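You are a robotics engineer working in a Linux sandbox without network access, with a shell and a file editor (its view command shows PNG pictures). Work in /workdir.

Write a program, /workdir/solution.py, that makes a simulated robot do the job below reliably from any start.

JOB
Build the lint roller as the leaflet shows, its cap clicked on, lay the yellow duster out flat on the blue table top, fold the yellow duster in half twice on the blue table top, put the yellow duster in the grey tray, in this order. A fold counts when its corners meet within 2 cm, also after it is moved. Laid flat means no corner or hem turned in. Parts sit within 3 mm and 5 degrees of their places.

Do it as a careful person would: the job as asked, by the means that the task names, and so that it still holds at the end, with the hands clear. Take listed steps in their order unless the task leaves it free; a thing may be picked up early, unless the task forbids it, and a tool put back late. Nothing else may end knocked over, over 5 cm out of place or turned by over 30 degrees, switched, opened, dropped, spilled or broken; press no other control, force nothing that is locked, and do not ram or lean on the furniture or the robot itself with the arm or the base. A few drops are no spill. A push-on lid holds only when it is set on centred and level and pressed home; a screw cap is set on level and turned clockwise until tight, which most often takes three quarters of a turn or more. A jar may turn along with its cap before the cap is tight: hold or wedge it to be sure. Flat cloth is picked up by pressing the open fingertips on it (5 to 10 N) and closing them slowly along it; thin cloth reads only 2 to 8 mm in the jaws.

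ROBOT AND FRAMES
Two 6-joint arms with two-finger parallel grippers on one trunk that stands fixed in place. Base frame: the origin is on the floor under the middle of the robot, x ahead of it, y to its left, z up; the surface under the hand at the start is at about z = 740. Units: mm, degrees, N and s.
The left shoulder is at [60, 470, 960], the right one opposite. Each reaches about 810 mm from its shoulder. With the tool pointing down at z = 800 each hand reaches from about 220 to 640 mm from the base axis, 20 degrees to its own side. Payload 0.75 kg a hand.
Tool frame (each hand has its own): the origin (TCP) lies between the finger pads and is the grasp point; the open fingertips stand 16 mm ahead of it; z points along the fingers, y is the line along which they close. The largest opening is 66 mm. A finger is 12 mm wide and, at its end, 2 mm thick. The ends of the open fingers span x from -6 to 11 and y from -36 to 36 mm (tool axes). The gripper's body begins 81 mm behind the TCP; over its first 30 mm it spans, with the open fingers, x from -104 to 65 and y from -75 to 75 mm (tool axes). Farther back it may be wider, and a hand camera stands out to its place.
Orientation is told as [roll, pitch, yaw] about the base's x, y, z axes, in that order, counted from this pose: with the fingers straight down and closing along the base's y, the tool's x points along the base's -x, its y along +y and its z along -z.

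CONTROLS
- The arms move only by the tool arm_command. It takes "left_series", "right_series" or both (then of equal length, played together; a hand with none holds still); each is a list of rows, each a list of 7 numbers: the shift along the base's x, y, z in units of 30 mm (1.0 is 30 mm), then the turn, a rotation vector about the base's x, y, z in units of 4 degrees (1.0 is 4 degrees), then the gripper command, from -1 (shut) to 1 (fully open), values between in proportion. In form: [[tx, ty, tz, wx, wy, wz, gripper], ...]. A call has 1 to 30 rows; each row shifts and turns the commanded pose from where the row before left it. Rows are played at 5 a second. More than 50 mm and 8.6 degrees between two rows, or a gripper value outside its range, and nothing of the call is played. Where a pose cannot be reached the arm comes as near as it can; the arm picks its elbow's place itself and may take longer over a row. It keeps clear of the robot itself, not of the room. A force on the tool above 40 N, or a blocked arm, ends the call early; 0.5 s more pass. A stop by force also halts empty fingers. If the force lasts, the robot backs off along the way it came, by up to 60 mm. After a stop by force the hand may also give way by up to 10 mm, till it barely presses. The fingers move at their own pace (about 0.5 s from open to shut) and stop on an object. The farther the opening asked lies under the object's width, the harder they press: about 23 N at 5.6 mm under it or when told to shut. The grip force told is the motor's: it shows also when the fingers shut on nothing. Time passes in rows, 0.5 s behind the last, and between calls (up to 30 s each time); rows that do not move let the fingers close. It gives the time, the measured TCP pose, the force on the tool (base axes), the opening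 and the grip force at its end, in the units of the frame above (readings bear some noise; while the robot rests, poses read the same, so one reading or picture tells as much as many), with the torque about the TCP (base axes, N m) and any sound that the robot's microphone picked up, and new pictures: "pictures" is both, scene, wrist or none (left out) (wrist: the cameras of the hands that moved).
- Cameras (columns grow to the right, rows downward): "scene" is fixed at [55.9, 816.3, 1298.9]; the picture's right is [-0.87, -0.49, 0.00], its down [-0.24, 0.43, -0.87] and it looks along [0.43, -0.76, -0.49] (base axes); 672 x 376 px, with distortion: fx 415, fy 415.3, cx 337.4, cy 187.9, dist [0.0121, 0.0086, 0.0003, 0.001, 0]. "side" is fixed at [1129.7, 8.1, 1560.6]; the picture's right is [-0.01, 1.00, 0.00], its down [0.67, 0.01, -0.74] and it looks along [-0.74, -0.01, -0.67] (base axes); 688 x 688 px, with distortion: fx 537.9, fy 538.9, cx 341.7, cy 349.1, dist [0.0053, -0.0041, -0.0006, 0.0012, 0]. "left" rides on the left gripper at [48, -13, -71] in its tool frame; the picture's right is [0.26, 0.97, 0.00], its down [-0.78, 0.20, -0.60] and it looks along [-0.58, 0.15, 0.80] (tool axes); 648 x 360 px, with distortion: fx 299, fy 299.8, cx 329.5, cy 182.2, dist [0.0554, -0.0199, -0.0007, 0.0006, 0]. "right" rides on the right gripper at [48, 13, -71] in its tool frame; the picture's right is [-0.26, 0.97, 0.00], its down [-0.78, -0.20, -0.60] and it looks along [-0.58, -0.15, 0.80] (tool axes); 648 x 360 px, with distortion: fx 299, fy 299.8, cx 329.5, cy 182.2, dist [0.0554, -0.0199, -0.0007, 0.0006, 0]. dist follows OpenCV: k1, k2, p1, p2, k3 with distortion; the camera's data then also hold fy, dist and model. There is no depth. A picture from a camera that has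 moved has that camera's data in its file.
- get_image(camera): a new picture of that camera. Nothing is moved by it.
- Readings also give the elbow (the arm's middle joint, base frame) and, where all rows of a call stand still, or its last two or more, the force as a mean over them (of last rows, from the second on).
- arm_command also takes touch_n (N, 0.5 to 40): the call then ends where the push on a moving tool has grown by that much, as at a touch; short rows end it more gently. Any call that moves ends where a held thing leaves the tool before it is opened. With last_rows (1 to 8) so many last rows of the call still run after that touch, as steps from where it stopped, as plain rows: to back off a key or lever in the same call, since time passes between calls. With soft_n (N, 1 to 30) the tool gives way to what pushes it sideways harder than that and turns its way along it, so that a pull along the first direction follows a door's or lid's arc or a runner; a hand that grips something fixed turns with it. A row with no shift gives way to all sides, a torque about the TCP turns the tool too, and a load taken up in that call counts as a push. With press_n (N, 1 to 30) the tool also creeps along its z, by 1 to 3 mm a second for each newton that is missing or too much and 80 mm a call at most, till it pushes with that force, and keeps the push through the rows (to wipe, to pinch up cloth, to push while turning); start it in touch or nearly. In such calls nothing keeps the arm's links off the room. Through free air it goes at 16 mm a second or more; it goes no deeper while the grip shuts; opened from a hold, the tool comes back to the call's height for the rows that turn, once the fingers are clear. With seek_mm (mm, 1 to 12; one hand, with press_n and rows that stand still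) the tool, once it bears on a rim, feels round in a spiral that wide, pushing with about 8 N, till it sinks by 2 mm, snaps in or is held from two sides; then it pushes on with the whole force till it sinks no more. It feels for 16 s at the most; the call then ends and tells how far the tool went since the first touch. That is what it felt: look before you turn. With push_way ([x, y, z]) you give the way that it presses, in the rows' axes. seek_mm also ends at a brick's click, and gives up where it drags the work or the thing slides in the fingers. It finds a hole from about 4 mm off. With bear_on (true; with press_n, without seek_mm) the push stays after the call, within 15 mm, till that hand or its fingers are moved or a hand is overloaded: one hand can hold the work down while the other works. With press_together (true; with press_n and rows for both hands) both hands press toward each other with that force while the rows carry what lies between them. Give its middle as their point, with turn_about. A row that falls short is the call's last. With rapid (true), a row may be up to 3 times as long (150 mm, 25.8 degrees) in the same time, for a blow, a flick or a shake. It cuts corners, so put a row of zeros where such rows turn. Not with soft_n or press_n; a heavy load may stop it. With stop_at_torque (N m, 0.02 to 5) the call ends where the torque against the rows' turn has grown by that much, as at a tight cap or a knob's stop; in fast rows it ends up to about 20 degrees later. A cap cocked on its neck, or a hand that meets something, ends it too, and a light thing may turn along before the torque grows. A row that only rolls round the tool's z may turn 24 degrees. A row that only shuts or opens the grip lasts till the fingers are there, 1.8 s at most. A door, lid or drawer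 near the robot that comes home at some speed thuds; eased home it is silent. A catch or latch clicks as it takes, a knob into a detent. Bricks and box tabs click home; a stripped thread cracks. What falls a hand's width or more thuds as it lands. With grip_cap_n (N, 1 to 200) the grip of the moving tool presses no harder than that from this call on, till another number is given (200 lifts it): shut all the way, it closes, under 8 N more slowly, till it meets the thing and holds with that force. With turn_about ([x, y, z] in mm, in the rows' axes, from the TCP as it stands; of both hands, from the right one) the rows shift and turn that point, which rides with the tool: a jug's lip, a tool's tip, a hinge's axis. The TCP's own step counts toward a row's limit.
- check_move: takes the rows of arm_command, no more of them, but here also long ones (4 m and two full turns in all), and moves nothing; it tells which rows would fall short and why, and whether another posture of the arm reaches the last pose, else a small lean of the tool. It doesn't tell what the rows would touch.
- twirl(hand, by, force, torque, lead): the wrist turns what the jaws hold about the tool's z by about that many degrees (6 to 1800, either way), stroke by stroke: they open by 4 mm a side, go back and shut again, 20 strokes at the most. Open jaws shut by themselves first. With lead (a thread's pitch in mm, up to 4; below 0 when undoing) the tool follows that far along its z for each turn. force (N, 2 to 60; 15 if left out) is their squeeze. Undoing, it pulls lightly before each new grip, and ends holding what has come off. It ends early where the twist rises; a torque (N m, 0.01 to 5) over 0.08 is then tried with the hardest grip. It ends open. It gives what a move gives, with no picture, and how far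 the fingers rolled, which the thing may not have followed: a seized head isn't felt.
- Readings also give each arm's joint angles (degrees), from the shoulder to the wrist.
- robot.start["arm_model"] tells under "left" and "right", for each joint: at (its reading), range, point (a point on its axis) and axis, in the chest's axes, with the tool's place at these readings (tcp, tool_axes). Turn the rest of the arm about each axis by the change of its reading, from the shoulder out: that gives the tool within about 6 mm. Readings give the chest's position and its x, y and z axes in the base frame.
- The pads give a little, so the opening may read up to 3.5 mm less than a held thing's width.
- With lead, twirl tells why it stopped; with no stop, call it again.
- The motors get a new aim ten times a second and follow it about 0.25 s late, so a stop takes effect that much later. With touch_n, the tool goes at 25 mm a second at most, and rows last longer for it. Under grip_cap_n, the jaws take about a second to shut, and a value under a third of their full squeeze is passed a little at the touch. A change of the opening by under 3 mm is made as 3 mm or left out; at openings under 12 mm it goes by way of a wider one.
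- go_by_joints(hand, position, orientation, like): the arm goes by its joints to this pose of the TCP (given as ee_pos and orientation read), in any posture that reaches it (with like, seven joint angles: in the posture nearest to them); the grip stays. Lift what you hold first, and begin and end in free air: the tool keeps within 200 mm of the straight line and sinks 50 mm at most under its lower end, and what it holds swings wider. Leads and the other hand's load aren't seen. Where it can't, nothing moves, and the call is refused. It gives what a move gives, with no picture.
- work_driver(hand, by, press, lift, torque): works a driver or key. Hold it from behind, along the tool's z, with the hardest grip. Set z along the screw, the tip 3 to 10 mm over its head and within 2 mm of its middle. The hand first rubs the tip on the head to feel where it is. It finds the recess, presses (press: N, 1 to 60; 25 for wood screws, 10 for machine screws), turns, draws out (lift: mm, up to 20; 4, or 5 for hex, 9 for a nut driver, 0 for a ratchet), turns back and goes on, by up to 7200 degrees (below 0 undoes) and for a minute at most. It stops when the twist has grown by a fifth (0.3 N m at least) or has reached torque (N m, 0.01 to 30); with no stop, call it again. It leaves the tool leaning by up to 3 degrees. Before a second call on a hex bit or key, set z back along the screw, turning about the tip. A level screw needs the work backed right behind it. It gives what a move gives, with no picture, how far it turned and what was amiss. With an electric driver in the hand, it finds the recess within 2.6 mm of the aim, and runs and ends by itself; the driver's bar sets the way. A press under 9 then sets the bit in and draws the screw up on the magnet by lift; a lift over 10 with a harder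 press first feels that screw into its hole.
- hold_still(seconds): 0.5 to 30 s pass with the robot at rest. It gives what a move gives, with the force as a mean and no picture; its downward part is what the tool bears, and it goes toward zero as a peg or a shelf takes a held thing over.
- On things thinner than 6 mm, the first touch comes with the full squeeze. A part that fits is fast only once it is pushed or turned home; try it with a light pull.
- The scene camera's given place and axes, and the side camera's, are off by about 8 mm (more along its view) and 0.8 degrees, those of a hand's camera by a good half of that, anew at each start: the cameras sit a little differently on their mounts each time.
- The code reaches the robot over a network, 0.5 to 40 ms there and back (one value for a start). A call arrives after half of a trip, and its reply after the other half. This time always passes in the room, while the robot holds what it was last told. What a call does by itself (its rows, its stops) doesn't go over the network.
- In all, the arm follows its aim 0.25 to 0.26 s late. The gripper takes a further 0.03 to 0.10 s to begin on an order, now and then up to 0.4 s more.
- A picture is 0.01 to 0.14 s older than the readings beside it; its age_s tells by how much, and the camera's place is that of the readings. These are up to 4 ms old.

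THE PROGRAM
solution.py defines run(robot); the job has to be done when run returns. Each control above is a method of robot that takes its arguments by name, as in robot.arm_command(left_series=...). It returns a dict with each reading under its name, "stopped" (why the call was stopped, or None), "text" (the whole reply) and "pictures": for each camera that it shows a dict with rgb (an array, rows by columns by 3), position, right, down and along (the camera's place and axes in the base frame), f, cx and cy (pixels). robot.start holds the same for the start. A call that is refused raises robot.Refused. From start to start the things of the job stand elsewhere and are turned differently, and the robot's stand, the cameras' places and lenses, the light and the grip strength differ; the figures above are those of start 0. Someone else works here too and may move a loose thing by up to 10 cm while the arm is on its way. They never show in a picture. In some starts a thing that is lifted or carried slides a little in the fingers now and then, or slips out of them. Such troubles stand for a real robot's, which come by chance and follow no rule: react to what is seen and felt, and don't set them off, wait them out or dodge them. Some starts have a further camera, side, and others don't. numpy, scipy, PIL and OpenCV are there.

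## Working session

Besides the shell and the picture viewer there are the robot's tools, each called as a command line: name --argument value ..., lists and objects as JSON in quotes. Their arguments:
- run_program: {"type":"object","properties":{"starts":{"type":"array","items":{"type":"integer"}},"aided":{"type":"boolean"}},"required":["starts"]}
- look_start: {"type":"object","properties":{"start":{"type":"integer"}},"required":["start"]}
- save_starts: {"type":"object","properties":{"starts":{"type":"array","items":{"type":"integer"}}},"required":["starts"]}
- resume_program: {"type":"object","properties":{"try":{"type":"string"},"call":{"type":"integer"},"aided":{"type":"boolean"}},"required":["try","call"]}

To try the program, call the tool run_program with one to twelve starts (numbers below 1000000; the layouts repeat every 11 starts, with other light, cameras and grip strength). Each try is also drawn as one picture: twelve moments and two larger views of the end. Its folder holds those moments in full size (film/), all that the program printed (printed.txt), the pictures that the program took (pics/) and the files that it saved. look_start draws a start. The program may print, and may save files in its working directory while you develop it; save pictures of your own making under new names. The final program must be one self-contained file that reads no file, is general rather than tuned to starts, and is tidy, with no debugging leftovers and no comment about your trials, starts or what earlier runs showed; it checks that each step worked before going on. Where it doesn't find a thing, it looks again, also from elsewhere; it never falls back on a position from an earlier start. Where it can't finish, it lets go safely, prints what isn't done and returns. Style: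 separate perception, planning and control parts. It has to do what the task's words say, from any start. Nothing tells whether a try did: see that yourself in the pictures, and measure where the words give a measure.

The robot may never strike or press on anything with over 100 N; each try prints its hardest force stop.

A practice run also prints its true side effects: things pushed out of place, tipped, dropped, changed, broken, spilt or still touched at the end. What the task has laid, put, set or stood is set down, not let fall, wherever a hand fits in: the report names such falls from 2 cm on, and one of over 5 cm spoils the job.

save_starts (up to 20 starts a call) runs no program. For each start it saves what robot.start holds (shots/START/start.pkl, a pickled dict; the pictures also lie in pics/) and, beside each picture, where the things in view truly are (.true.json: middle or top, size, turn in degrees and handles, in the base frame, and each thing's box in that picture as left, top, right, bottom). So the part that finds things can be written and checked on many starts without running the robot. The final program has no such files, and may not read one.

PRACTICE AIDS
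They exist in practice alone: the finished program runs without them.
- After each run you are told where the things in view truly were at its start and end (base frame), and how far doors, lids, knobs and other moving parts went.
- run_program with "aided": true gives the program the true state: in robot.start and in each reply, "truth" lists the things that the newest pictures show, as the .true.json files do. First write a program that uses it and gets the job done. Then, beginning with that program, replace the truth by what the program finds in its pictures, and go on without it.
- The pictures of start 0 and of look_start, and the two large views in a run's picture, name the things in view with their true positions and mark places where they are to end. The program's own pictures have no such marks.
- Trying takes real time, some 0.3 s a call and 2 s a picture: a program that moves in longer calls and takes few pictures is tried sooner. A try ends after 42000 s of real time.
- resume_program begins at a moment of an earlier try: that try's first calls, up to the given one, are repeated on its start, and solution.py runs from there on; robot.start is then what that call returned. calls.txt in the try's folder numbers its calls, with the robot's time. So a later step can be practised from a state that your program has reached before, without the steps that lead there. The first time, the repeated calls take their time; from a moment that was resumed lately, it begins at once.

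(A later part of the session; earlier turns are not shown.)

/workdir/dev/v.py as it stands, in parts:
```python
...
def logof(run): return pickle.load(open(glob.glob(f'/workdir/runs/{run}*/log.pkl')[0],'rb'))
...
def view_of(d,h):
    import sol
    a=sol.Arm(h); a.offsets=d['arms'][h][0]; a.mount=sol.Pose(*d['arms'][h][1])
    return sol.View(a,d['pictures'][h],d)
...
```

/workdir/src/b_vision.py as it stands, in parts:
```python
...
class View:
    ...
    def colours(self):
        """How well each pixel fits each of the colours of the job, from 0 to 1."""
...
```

View /workdir/view/m.png

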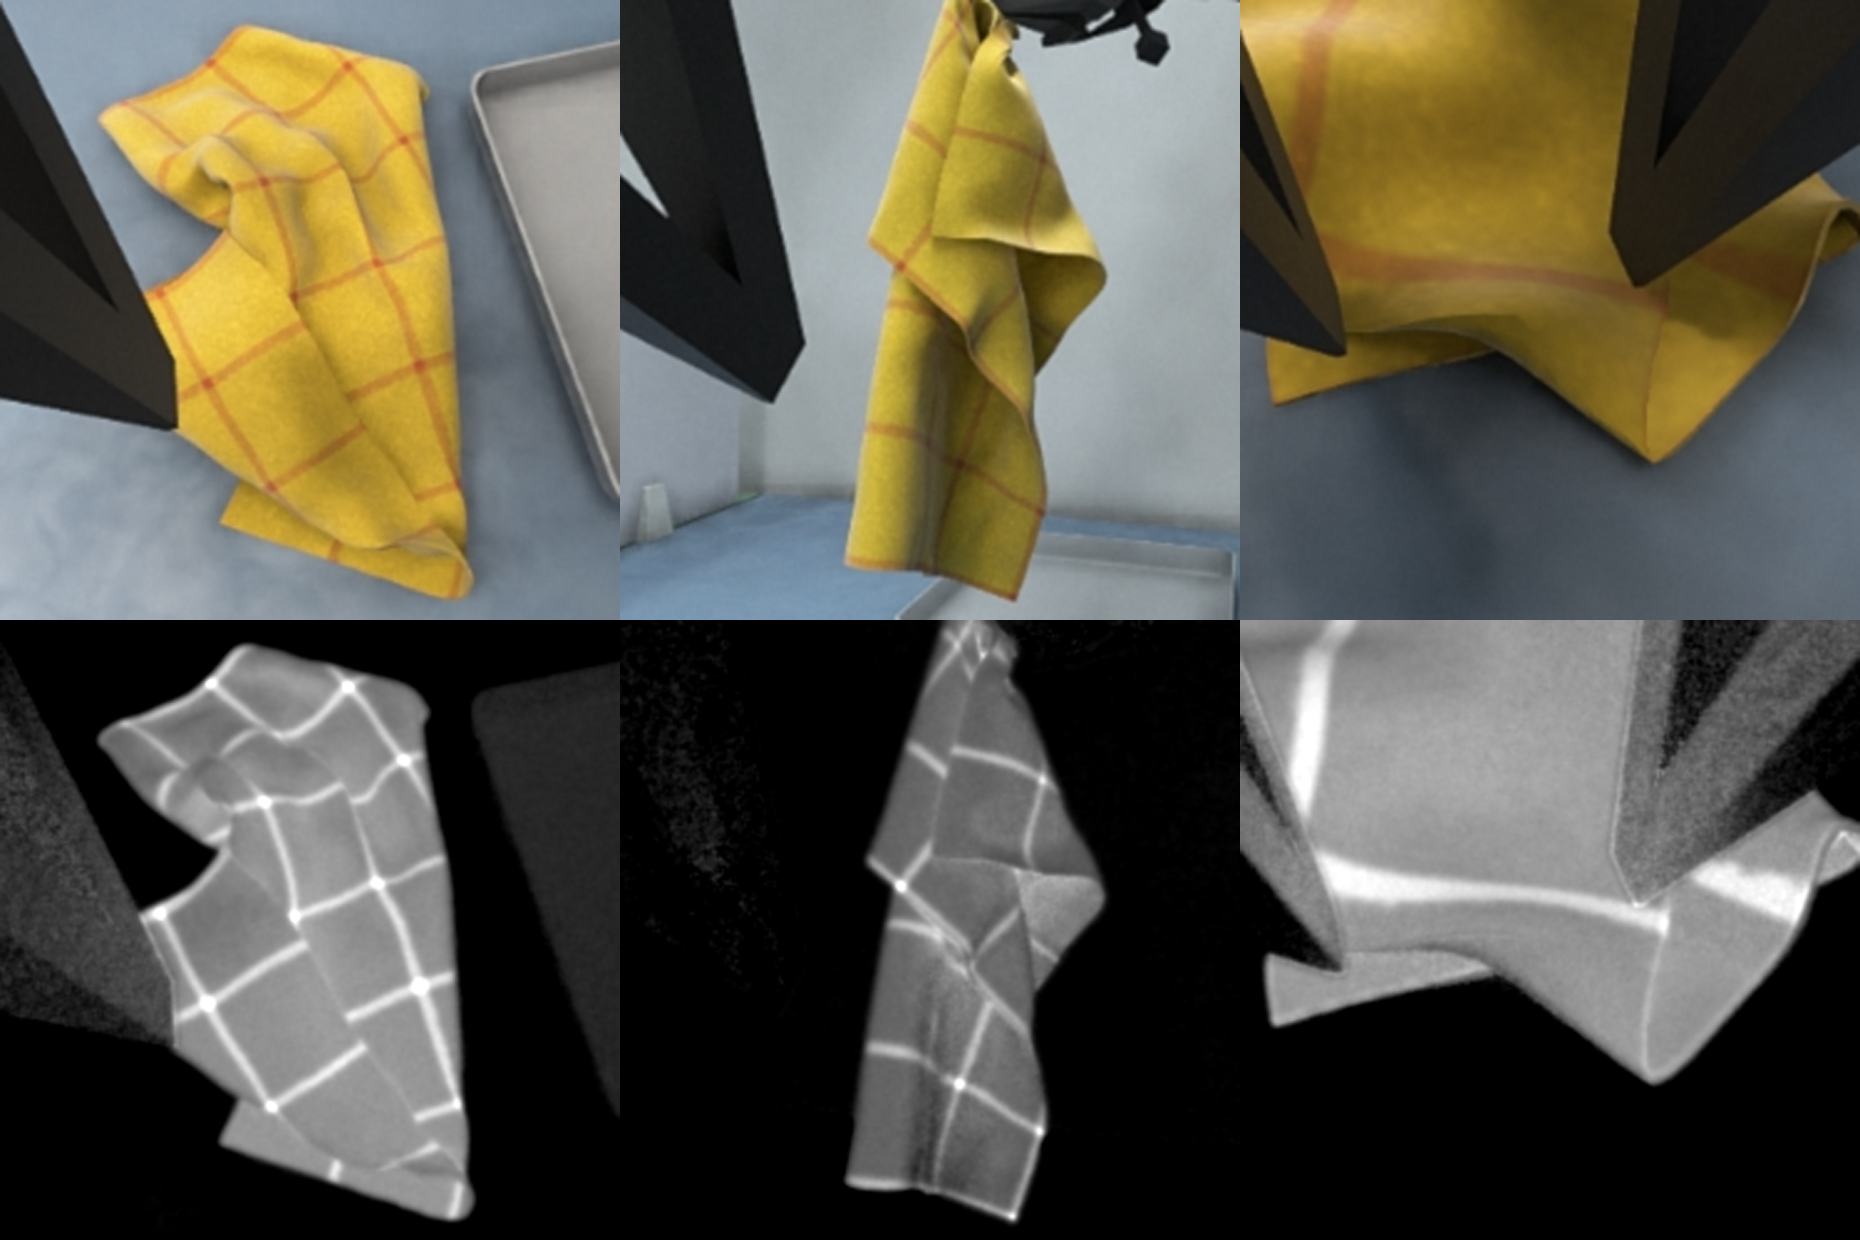

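```bash
cd /workdir/dev && cat > t17.py <<'E'
from v import *
np.set_printoptions(precision=2)
for s in range(20,32):
    L=logof(f'016_start{s}'); Y=[];T=[]
    for d in L[:33]:
        for h in ('right',):
            if h in d.get('pictures',{}) and 'arms' in d:
                v=view_of(d,h); r,g,b=np.moveaxis(np.log(v.smooth+8),2,0)
                y=cv2.erode((((g-b)>.35)&(r-g<.25)&v.free).astype(np.uint8),np.ones((5,5)))>0
                Y.append(np.c_[(g-b)[y],(r-g)[y],g[y]]); t=(v.colours['table']>.9)&v.free; T.append(np.c_[(g-b)[t],(r-g)[t],g[t]])
    Y=np.vstack(Y);T=np.vstack(T); print(s,*np.percentile(Y,(2,50,98),axis=0).T,'|',np.median(T,0))
E
python3 t17.py
```

```text
20 [0.59 0.98 1.11] [0.09 0.11 0.23] [4.68 5.09 5.28] | [-0.1  -0.2   4.91]
21 [0.5  0.9  1.07] [0.1  0.13 0.22] [4.59 5.26 5.46] | [-0.15 -0.17  5.08]
22 [0.52 0.85 1.1 ] [0.08 0.1  0.22] [4.37 5.15 5.33] | [-0.15 -0.21  4.97]
23 [0.44 1.03 1.19] [0.12 0.18 0.21] [4.32 5.15 5.34] | [-0.06 -0.13  4.78]
24 [0.47 0.86 1.05] [0.07 0.09 0.21] [4.32 5.18 5.33] | [-0.18 -0.22  4.93]
25 [0.5  0.84 1.04] [0.12 0.15 0.2 ] [4.62 5.23 5.37] | [-0.14 -0.16  5.02]
26 [0.44 0.87 1.03] [0.09 0.13 0.2 ] [4.1  5.19 5.38] | [-0.14 -0.17  4.99]
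27 [0.44 0.98 1.11] [0.11 0.16 0.2 ] [4.77 5.23 5.41] | [-0.09 -0.14  5.03]
28 [0.51 0.9  1.08] [0.11 0.13 0.21] [4.28 5.12 5.28] | [-0.18 -0.19  4.94]
29 [0.47 0.83 0.99] [0.08 0.11 0.23] [4.51 5.18 5.39] | [-0.17 -0.18  5.04]
30 [0.48 0.88 0.99] [0.05 0.07 0.21] [4.6  5.04 5.21] | [-0.2  -0.24  4.9 ]
31 [0.53 0.98 1.1 ] [0.01 0.12 0.2 ] [5.01 5.45 5.56] | [-0.11 -0.15  5.2 ]
```

```bash
cd /workdir && ls -la . src dev && wc -l src/* dev/*.py && cat build.py && cat dev/hooks.py dev/x_build.py dev/v.py
```

```text
.:
total 112
drwxr-xr-x  9 agent agent  4096 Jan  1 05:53 .
drwxr-xr-x 22 root  root   4096 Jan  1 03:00 ..
-rw-r--r--  1 agent agent   458 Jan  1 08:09 build.py
drwxr-xr-x  3 agent agent  4096 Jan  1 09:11 dev
drwxr-xr-x  2 agent agent  4096 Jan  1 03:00 pics
drwxr-xr-x 35 agent agent  4096 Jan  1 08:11 runs
drwxr-xr-x 22 agent agent  4096 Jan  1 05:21 shots
-rw-r--r--  1 agent agent 66085 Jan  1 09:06 solution.py
drwxr-xr-x  2 agent agent  4096 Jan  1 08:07 src
drwxr-xr-x  3 agent agent  4096 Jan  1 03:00 start0
-rw-r--r--  1 agent agent   788 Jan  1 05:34 tools_mont.py
drwxr-xr-x  2 agent agent  4096 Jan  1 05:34 view

dev:
total 504
drwxr-xr-x 3 agent agent   4096 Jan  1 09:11 .
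drwxr-xr-x 9 agent agent   4096 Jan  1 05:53 ..
drwxr-xr-x 2 agent agent   4096 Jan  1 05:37 __pycache__
-rw-r--r-- 1 agent agent    683 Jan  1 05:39 cal1.py
-rw-r--r-- 1 agent agent 301248 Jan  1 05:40 cal2.pkl
-rw-r--r-- 1 agent agent   2799 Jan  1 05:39 cal2.py
-rw-r--r-- 1 agent agent   1730 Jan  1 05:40 cal3.py
-rw-r--r-- 1 agent agent   3605 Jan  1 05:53 cal4.py
-rw-r--r-- 1 agent agent   7018 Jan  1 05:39 fit0.py
-rw-r--r-- 1 agent agent   2802 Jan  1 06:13 hooks.py
-rw-r--r-- 1 agent agent   1489 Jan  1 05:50 hull.py
-rw-r--r-- 1 agent agent   1530 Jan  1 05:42 kin0.py
-rw-r--r-- 1 agent agent   3796 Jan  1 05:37 lib0.py
-rw-r--r-- 1 agent agent  62967 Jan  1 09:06 sol.py
-rw-r--r-- 1 agent agent   1352 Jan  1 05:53 t1.py
-rw-r--r-- 1 agent agent   1403 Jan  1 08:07 t10.py
-rw-r--r-- 1 agent agent    952 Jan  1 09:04 t11.py
-rw-r--r-- 1 agent agent    814 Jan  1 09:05 t12.py
-rw-r--r-- 1 agent agent    890 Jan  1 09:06 t13.py
-rw-r--r-- 1 agent agent    693 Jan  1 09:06 t14.py
-rw-r--r-- 1 agent agent    449 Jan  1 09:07 t15.py
-rw-r--r-- 1 agent agent    382 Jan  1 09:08 t16.py
-rw-r--r-- 1 agent agent    619 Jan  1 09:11 t17.py
-rw-r--r-- 1 agent agent    520 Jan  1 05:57 t2.py
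-rw-r--r-- 1 agent agent    812 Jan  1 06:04 t3.py
-rw-r--r-- 1 agent agent    908 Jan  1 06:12 t4.py
-rw-r--r-- 1 agent agent   1147 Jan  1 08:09 t5.py
-rw-r--r-- 1 agent agent   1320 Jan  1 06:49 t6.py
-rw-r--r-- 1 agent agent    941 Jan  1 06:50 t7.py
-rw-r--r-- 1 agent agent    249 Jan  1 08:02 t8.py
-rw-r--r-- 1 agent agent   1930 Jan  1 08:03 t9.py
-rw-r--r-- 1 agent agent   2608 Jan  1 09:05 v.py
-rw-r--r-- 1 agent agent    316 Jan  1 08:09 x_build.py
-rw-r--r-- 1 agent agent   1258 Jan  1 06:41 x_peck.py
-rw-r--r-- 1 agent agent   1511 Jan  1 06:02 x_pick.py
-rw-r--r-- 1 agent agent    701 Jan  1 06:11 x_servo.py
-rw-r--r-- 1 agent agent    421 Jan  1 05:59 x_survey.py

src:
total 88
drwxr-xr-x 2 agent agent  4096 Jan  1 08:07 .
drwxr-xr-x 9 agent agent  4096 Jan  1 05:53 ..
-rw-r--r-- 1 agent agent  8363 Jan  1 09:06 a_geometry.py
-rw-r--r-- 1 agent agent 19667 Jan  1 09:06 b_vision.py
-rw-r--r-- 1 agent agent  4697 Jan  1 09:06 c_scene.py
-rw-r--r-- 1 agent agent 10098 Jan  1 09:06 e_planning.py
-rw-r--r-- 1 agent agent  4237 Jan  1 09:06 f_control.py
-rw-r--r-- 1 agent agent  2561 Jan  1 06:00 g_survey.py
-rw-r--r-- 1 agent agent 13344 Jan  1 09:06 h_roller.py
   215 src/a_geometry.py
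   369 src/b_vision.py
    99 src/c_scene.py
   212 src/e_planning.py
    91 src/f_control.py
    52 src/g_survey.py
   278 src/h_roller.py
    14 dev/cal1.py
    49 dev/cal2.py
    27 dev/cal3.py
    52 dev/cal4.py
   109 dev/fit0.py
    48 dev/hooks.py
    24 dev/hull.py
    27 dev/kin0.py
    71 dev/lib0.py
  1316 dev/sol.py
    16 dev/t1.py
    18 dev/t10.py
    13 dev/t11.py
    13 dev/t12.py
    14 dev/t13.py
     8 dev/t14.py
    10 dev/t15.py
     6 dev/t16.py
    11 dev/t17.py
     9 dev/t2.py
    12 dev/t3.py
    14 dev/t4.py
    14 dev/t5.py
    21 dev/t6.py
    15 dev/t7.py
     5 dev/t8.py
    31 dev/t9.py
    43 dev/v.py
     6 dev/x_build.py
    21 dev/x_peck.py
    25 dev/x_pick.py
    17 dev/x_servo.py
     8 dev/x_survey.py
  3403 total
import glob,sys
src=''.join(open(f).read() for f in sorted(glob.glob('/workdir/src/[a-z]_*.py')))
open('/workdir/dev/sol.py','w').write(src)
if len(sys.argv)>1:
    if sys.argv[1]=='final': src=''.join(l for l in src.splitlines(True) if not l.rstrip().endswith('#D'))
    extra='' if sys.argv[1]=='final' else open('/workdir/dev/hooks.py').read()+(open(sys.argv[1]).read() if sys.argv[1]!='dev' else '')
    open('/workdir/solution.py','w').write(src+extra)


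# ---------------- development hooks (never in the final file) ----------------
import sys, pickle, time, traceback, os
np.set_printoptions(suppress=True, linewidth=200, precision=1)
NAMES={'lint roller handle':'stand','bearing ring':'ring','roller drum':'drum','fresh lint roll':'roll','roller end cap':'cap','roller cover':'cover','yellow duster':'duster','grey tray':'tray','leaflet':'leaflet'}
class Spy:
    def __init__(s, robot):
        s.r=robot; s.start=robot.start; s.Refused=robot.Refused; s.log=[]; s.truth={}; s.n=0; s.t0=time.time(); s.keep('start',{},robot.start)
    def keep(s,name,kw,r):
        d={k:v for k,v in r.items() if k!='text'}; d['call']=name; d['n']=s.n; d['kw']=kw
        f=sys._getframe(2); tags=[]
        while f and f.f_code.co_name!='run': tags.append(f.f_code.co_name); f=f.f_back
        d['tag']='/'.join(tags[::-1])
        if RIG[0] is not None: d['arms']={h:(a.offsets.copy(),tuple(a.mount)) for h,a in RIG[0].arms.items()}
        s.log.append(d)
        for t in r.get('truth',[]):
            if t['name'] in NAMES: s.truth[NAMES[t['name']]]=t
        if r.get('stopped') or r.get('heard'): print(f'  [{s.n}] {d["tag"]} stop:',r.get('stopped'),'| sound:',r.get('heard'))
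    def __getattr__(s,name):
        def call(**kw):
            r=getattr(s.r,name)(**kw); s.n+=1; s.keep(name,kw,r); return r
        return call
RIG=[None]; SPY=[None]
def note(*a): print(f'[{SPY[0].n}] t={RIG[0].reply["time_s"]:.0f} rt={time.time()-SPY[0].t0:.0f}',*a)
def plain(x):
    if isinstance(x,Body): return ('B',x.name,tuple(x.pose))
    if isinstance(x,Pose): return ('P',tuple(x))
    return x
def unplain(x):
    if isinstance(x,tuple) and isinstance(x[0],str): return Body(x[1],Pose(*x[2])) if x[0]=='B' else Pose(*x[1])
    return x
def checkpoint(rig,name):
    st=dict(n=SPY[0].n,arms={h:(a.offsets,tuple(a.mount)) for h,a in rig.arms.items()},openings=dict(rig.openings),held={h:plain(b) for h,b in rig.held.items()},
            bodies={n:plain(b) for n,b in rig.scene.bodies.items()},leaflet=plain(rig.scene.leaflet),tray=plain(rig.scene.tray))
    pickle.dump(st,open(f'ck_{name}.pkl','wb')); note('checkpoint',name)
def restore(rig,path):
    st=pickle.load(open(path,'rb'))
    for h,(o,m) in st['arms'].items(): rig.arms[h].offsets=o; rig.arms[h].mount=Pose(*m)
    rig.openings=st['openings']; rig.held={h:unplain(b) for h,b in st['held'].items()}
    rig.scene.bodies={n:unplain(b) for n,b in st['bodies'].items()}; rig.scene.leaflet=unplain(st['leaflet']); rig.scene.tray=unplain(st['tray'])
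    SPY[0].n=st['n']
def run(robot):
    sys.stdout=open('out.txt','w',buffering=1)
    spy=SPY[0]=Spy(robot); rig=RIG[0]=Rig(spy)
    try: main(rig,spy)
    except Exception: traceback.print_exc(file=sys.stdout)
    pickle.dump(spy.log,open('log.pkl','wb'))
def main(rig,spy):
    if int(os.getcwd().split('start')[-1])%2: SEATS['roll']=SEATS['roll']._replace(tilt=0)
    survey(rig); checkpoint(rig,'survey')
    try: build_roller(rig)
    except (Lost,Failure):
        traceback.print_exc(file=sys.stdout); checkpoint(rig,'fail'); tour(rig,'left',PART_VIEWS['left'][:2])
import pickle,cv2,numpy as np,glob,sys
def logof(run): return pickle.load(open(glob.glob(f'/workdir/runs/{run}*/log.pkl')[0],'rb'))
def pics(log,cam=None):
    return [(i,c,p) for i,d in enumerate(log) for c,p in d.get('pictures',{}).items() if cam is None or c==cam or (isinstance(cam,tuple) and c in cam)]
def mont(ims,name='m',cols=3,labels=None,size=None):
    ims=[np.ascontiguousarray(i).copy() for i in ims]
    if size is None: size=(ims[0].shape[1],ims[0].shape[0])
    ims=[cv2.resize(i,size,interpolation=cv2.INTER_AREA if i.shape[1]>size[0] else cv2.INTER_CUBIC) for i in ims]
    ims=[np.dstack([i]*3) if i.ndim==2 else i for i in ims]
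    if labels is not None:
        for i,l in zip(ims,labels): cv2.putText(i,str(l),(5,20),0,0.6,(255,0,0),2)
    while len(ims)%cols: ims.append(np.zeros_like(ims[0]))
    m=np.vstack([np.hstack(ims[i:i+cols]) for i in range(0,len(ims),cols)])
    cv2.imwrite(f'/workdir/view/{name}.png',m[...,::-1])
def view_of(d,h):
    import sol
    a=sol.Arm(h); a.offsets=d['arms'][h][0]; a.mount=sol.Pose(*d['arms'][h][1])
    return sol.View(a,d['pictures'][h],d)
def draw(v,bodies,scale=3,crop=None,others=(),flats=False):
    import sol
    im=cv2.resize(v.rgb,None,fx=scale,fy=scale,interpolation=cv2.INTER_CUBIC)
    im=(255*(im/255.)**0.7).astype(np.uint8)
    for b,c in zip(bodies,[(255,0,0),(0,255,0),(0,0,255),(255,255,0),(255,0,255)]):
        p,_=sol.outline(v,b,others,flats)
        for u in v.project(b.pose.to_world(p)): cv2.circle(im,tuple(int(x) for x in (u+.5)*scale),1,c,-1)
    im=im[::-1,::-1]
    if crop: im=im[crop[1]*scale:crop[3]*scale,crop[0]*scale:crop[2]*scale]
    return im
def ck(path):
    import sol
    st=pickle.load(open('/workdir/runs/'+path,'rb'))
    f=lambda x:(sol.Body(x[1],sol.Pose(*x[2])) if x[0]=='B' else sol.Pose(*x[1])) if isinstance(x,tuple) else x
    st['held']={h:f(b) for h,b in st['held'].items()}; st['bodies']={h:f(b) for h,b in st['bodies'].items()}; st['leaflet']=f(st['leaflet']); st['tray']=f(st['tray'])
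    return st
np.set_printoptions(suppress=True,linewidth=200,precision=1)
def scatter(x,y,c,xr,yr,size=(760,170),step=None):
    im=np.full((size[1],size[0],3),255,np.uint8)
    f=lambda a,b:(int((a-xr[0])/(xr[1]-xr[0])*size[0]),int((yr[1]-b)/(yr[1]-yr[0])*size[1]))
    if step:
        for g in np.arange(np.ceil(yr[0]/step)*step,yr[1],step): cv2.line(im,f(xr[0],g),f(xr[1],g),(215,215,215)); cv2.putText(im,f'{g:.1f}',f(xr[0],g),0,.35,(0,0,0))
    for a,b,k in zip(x,y,c): cv2.circle(im,f(a,b),2,{'r':(255,0,0),'b':(0,0,255),'k':(0,0,0),'g':(0,160,0)}[k],-1)
    im[0]=0; im[:,0]=0
    return im
```

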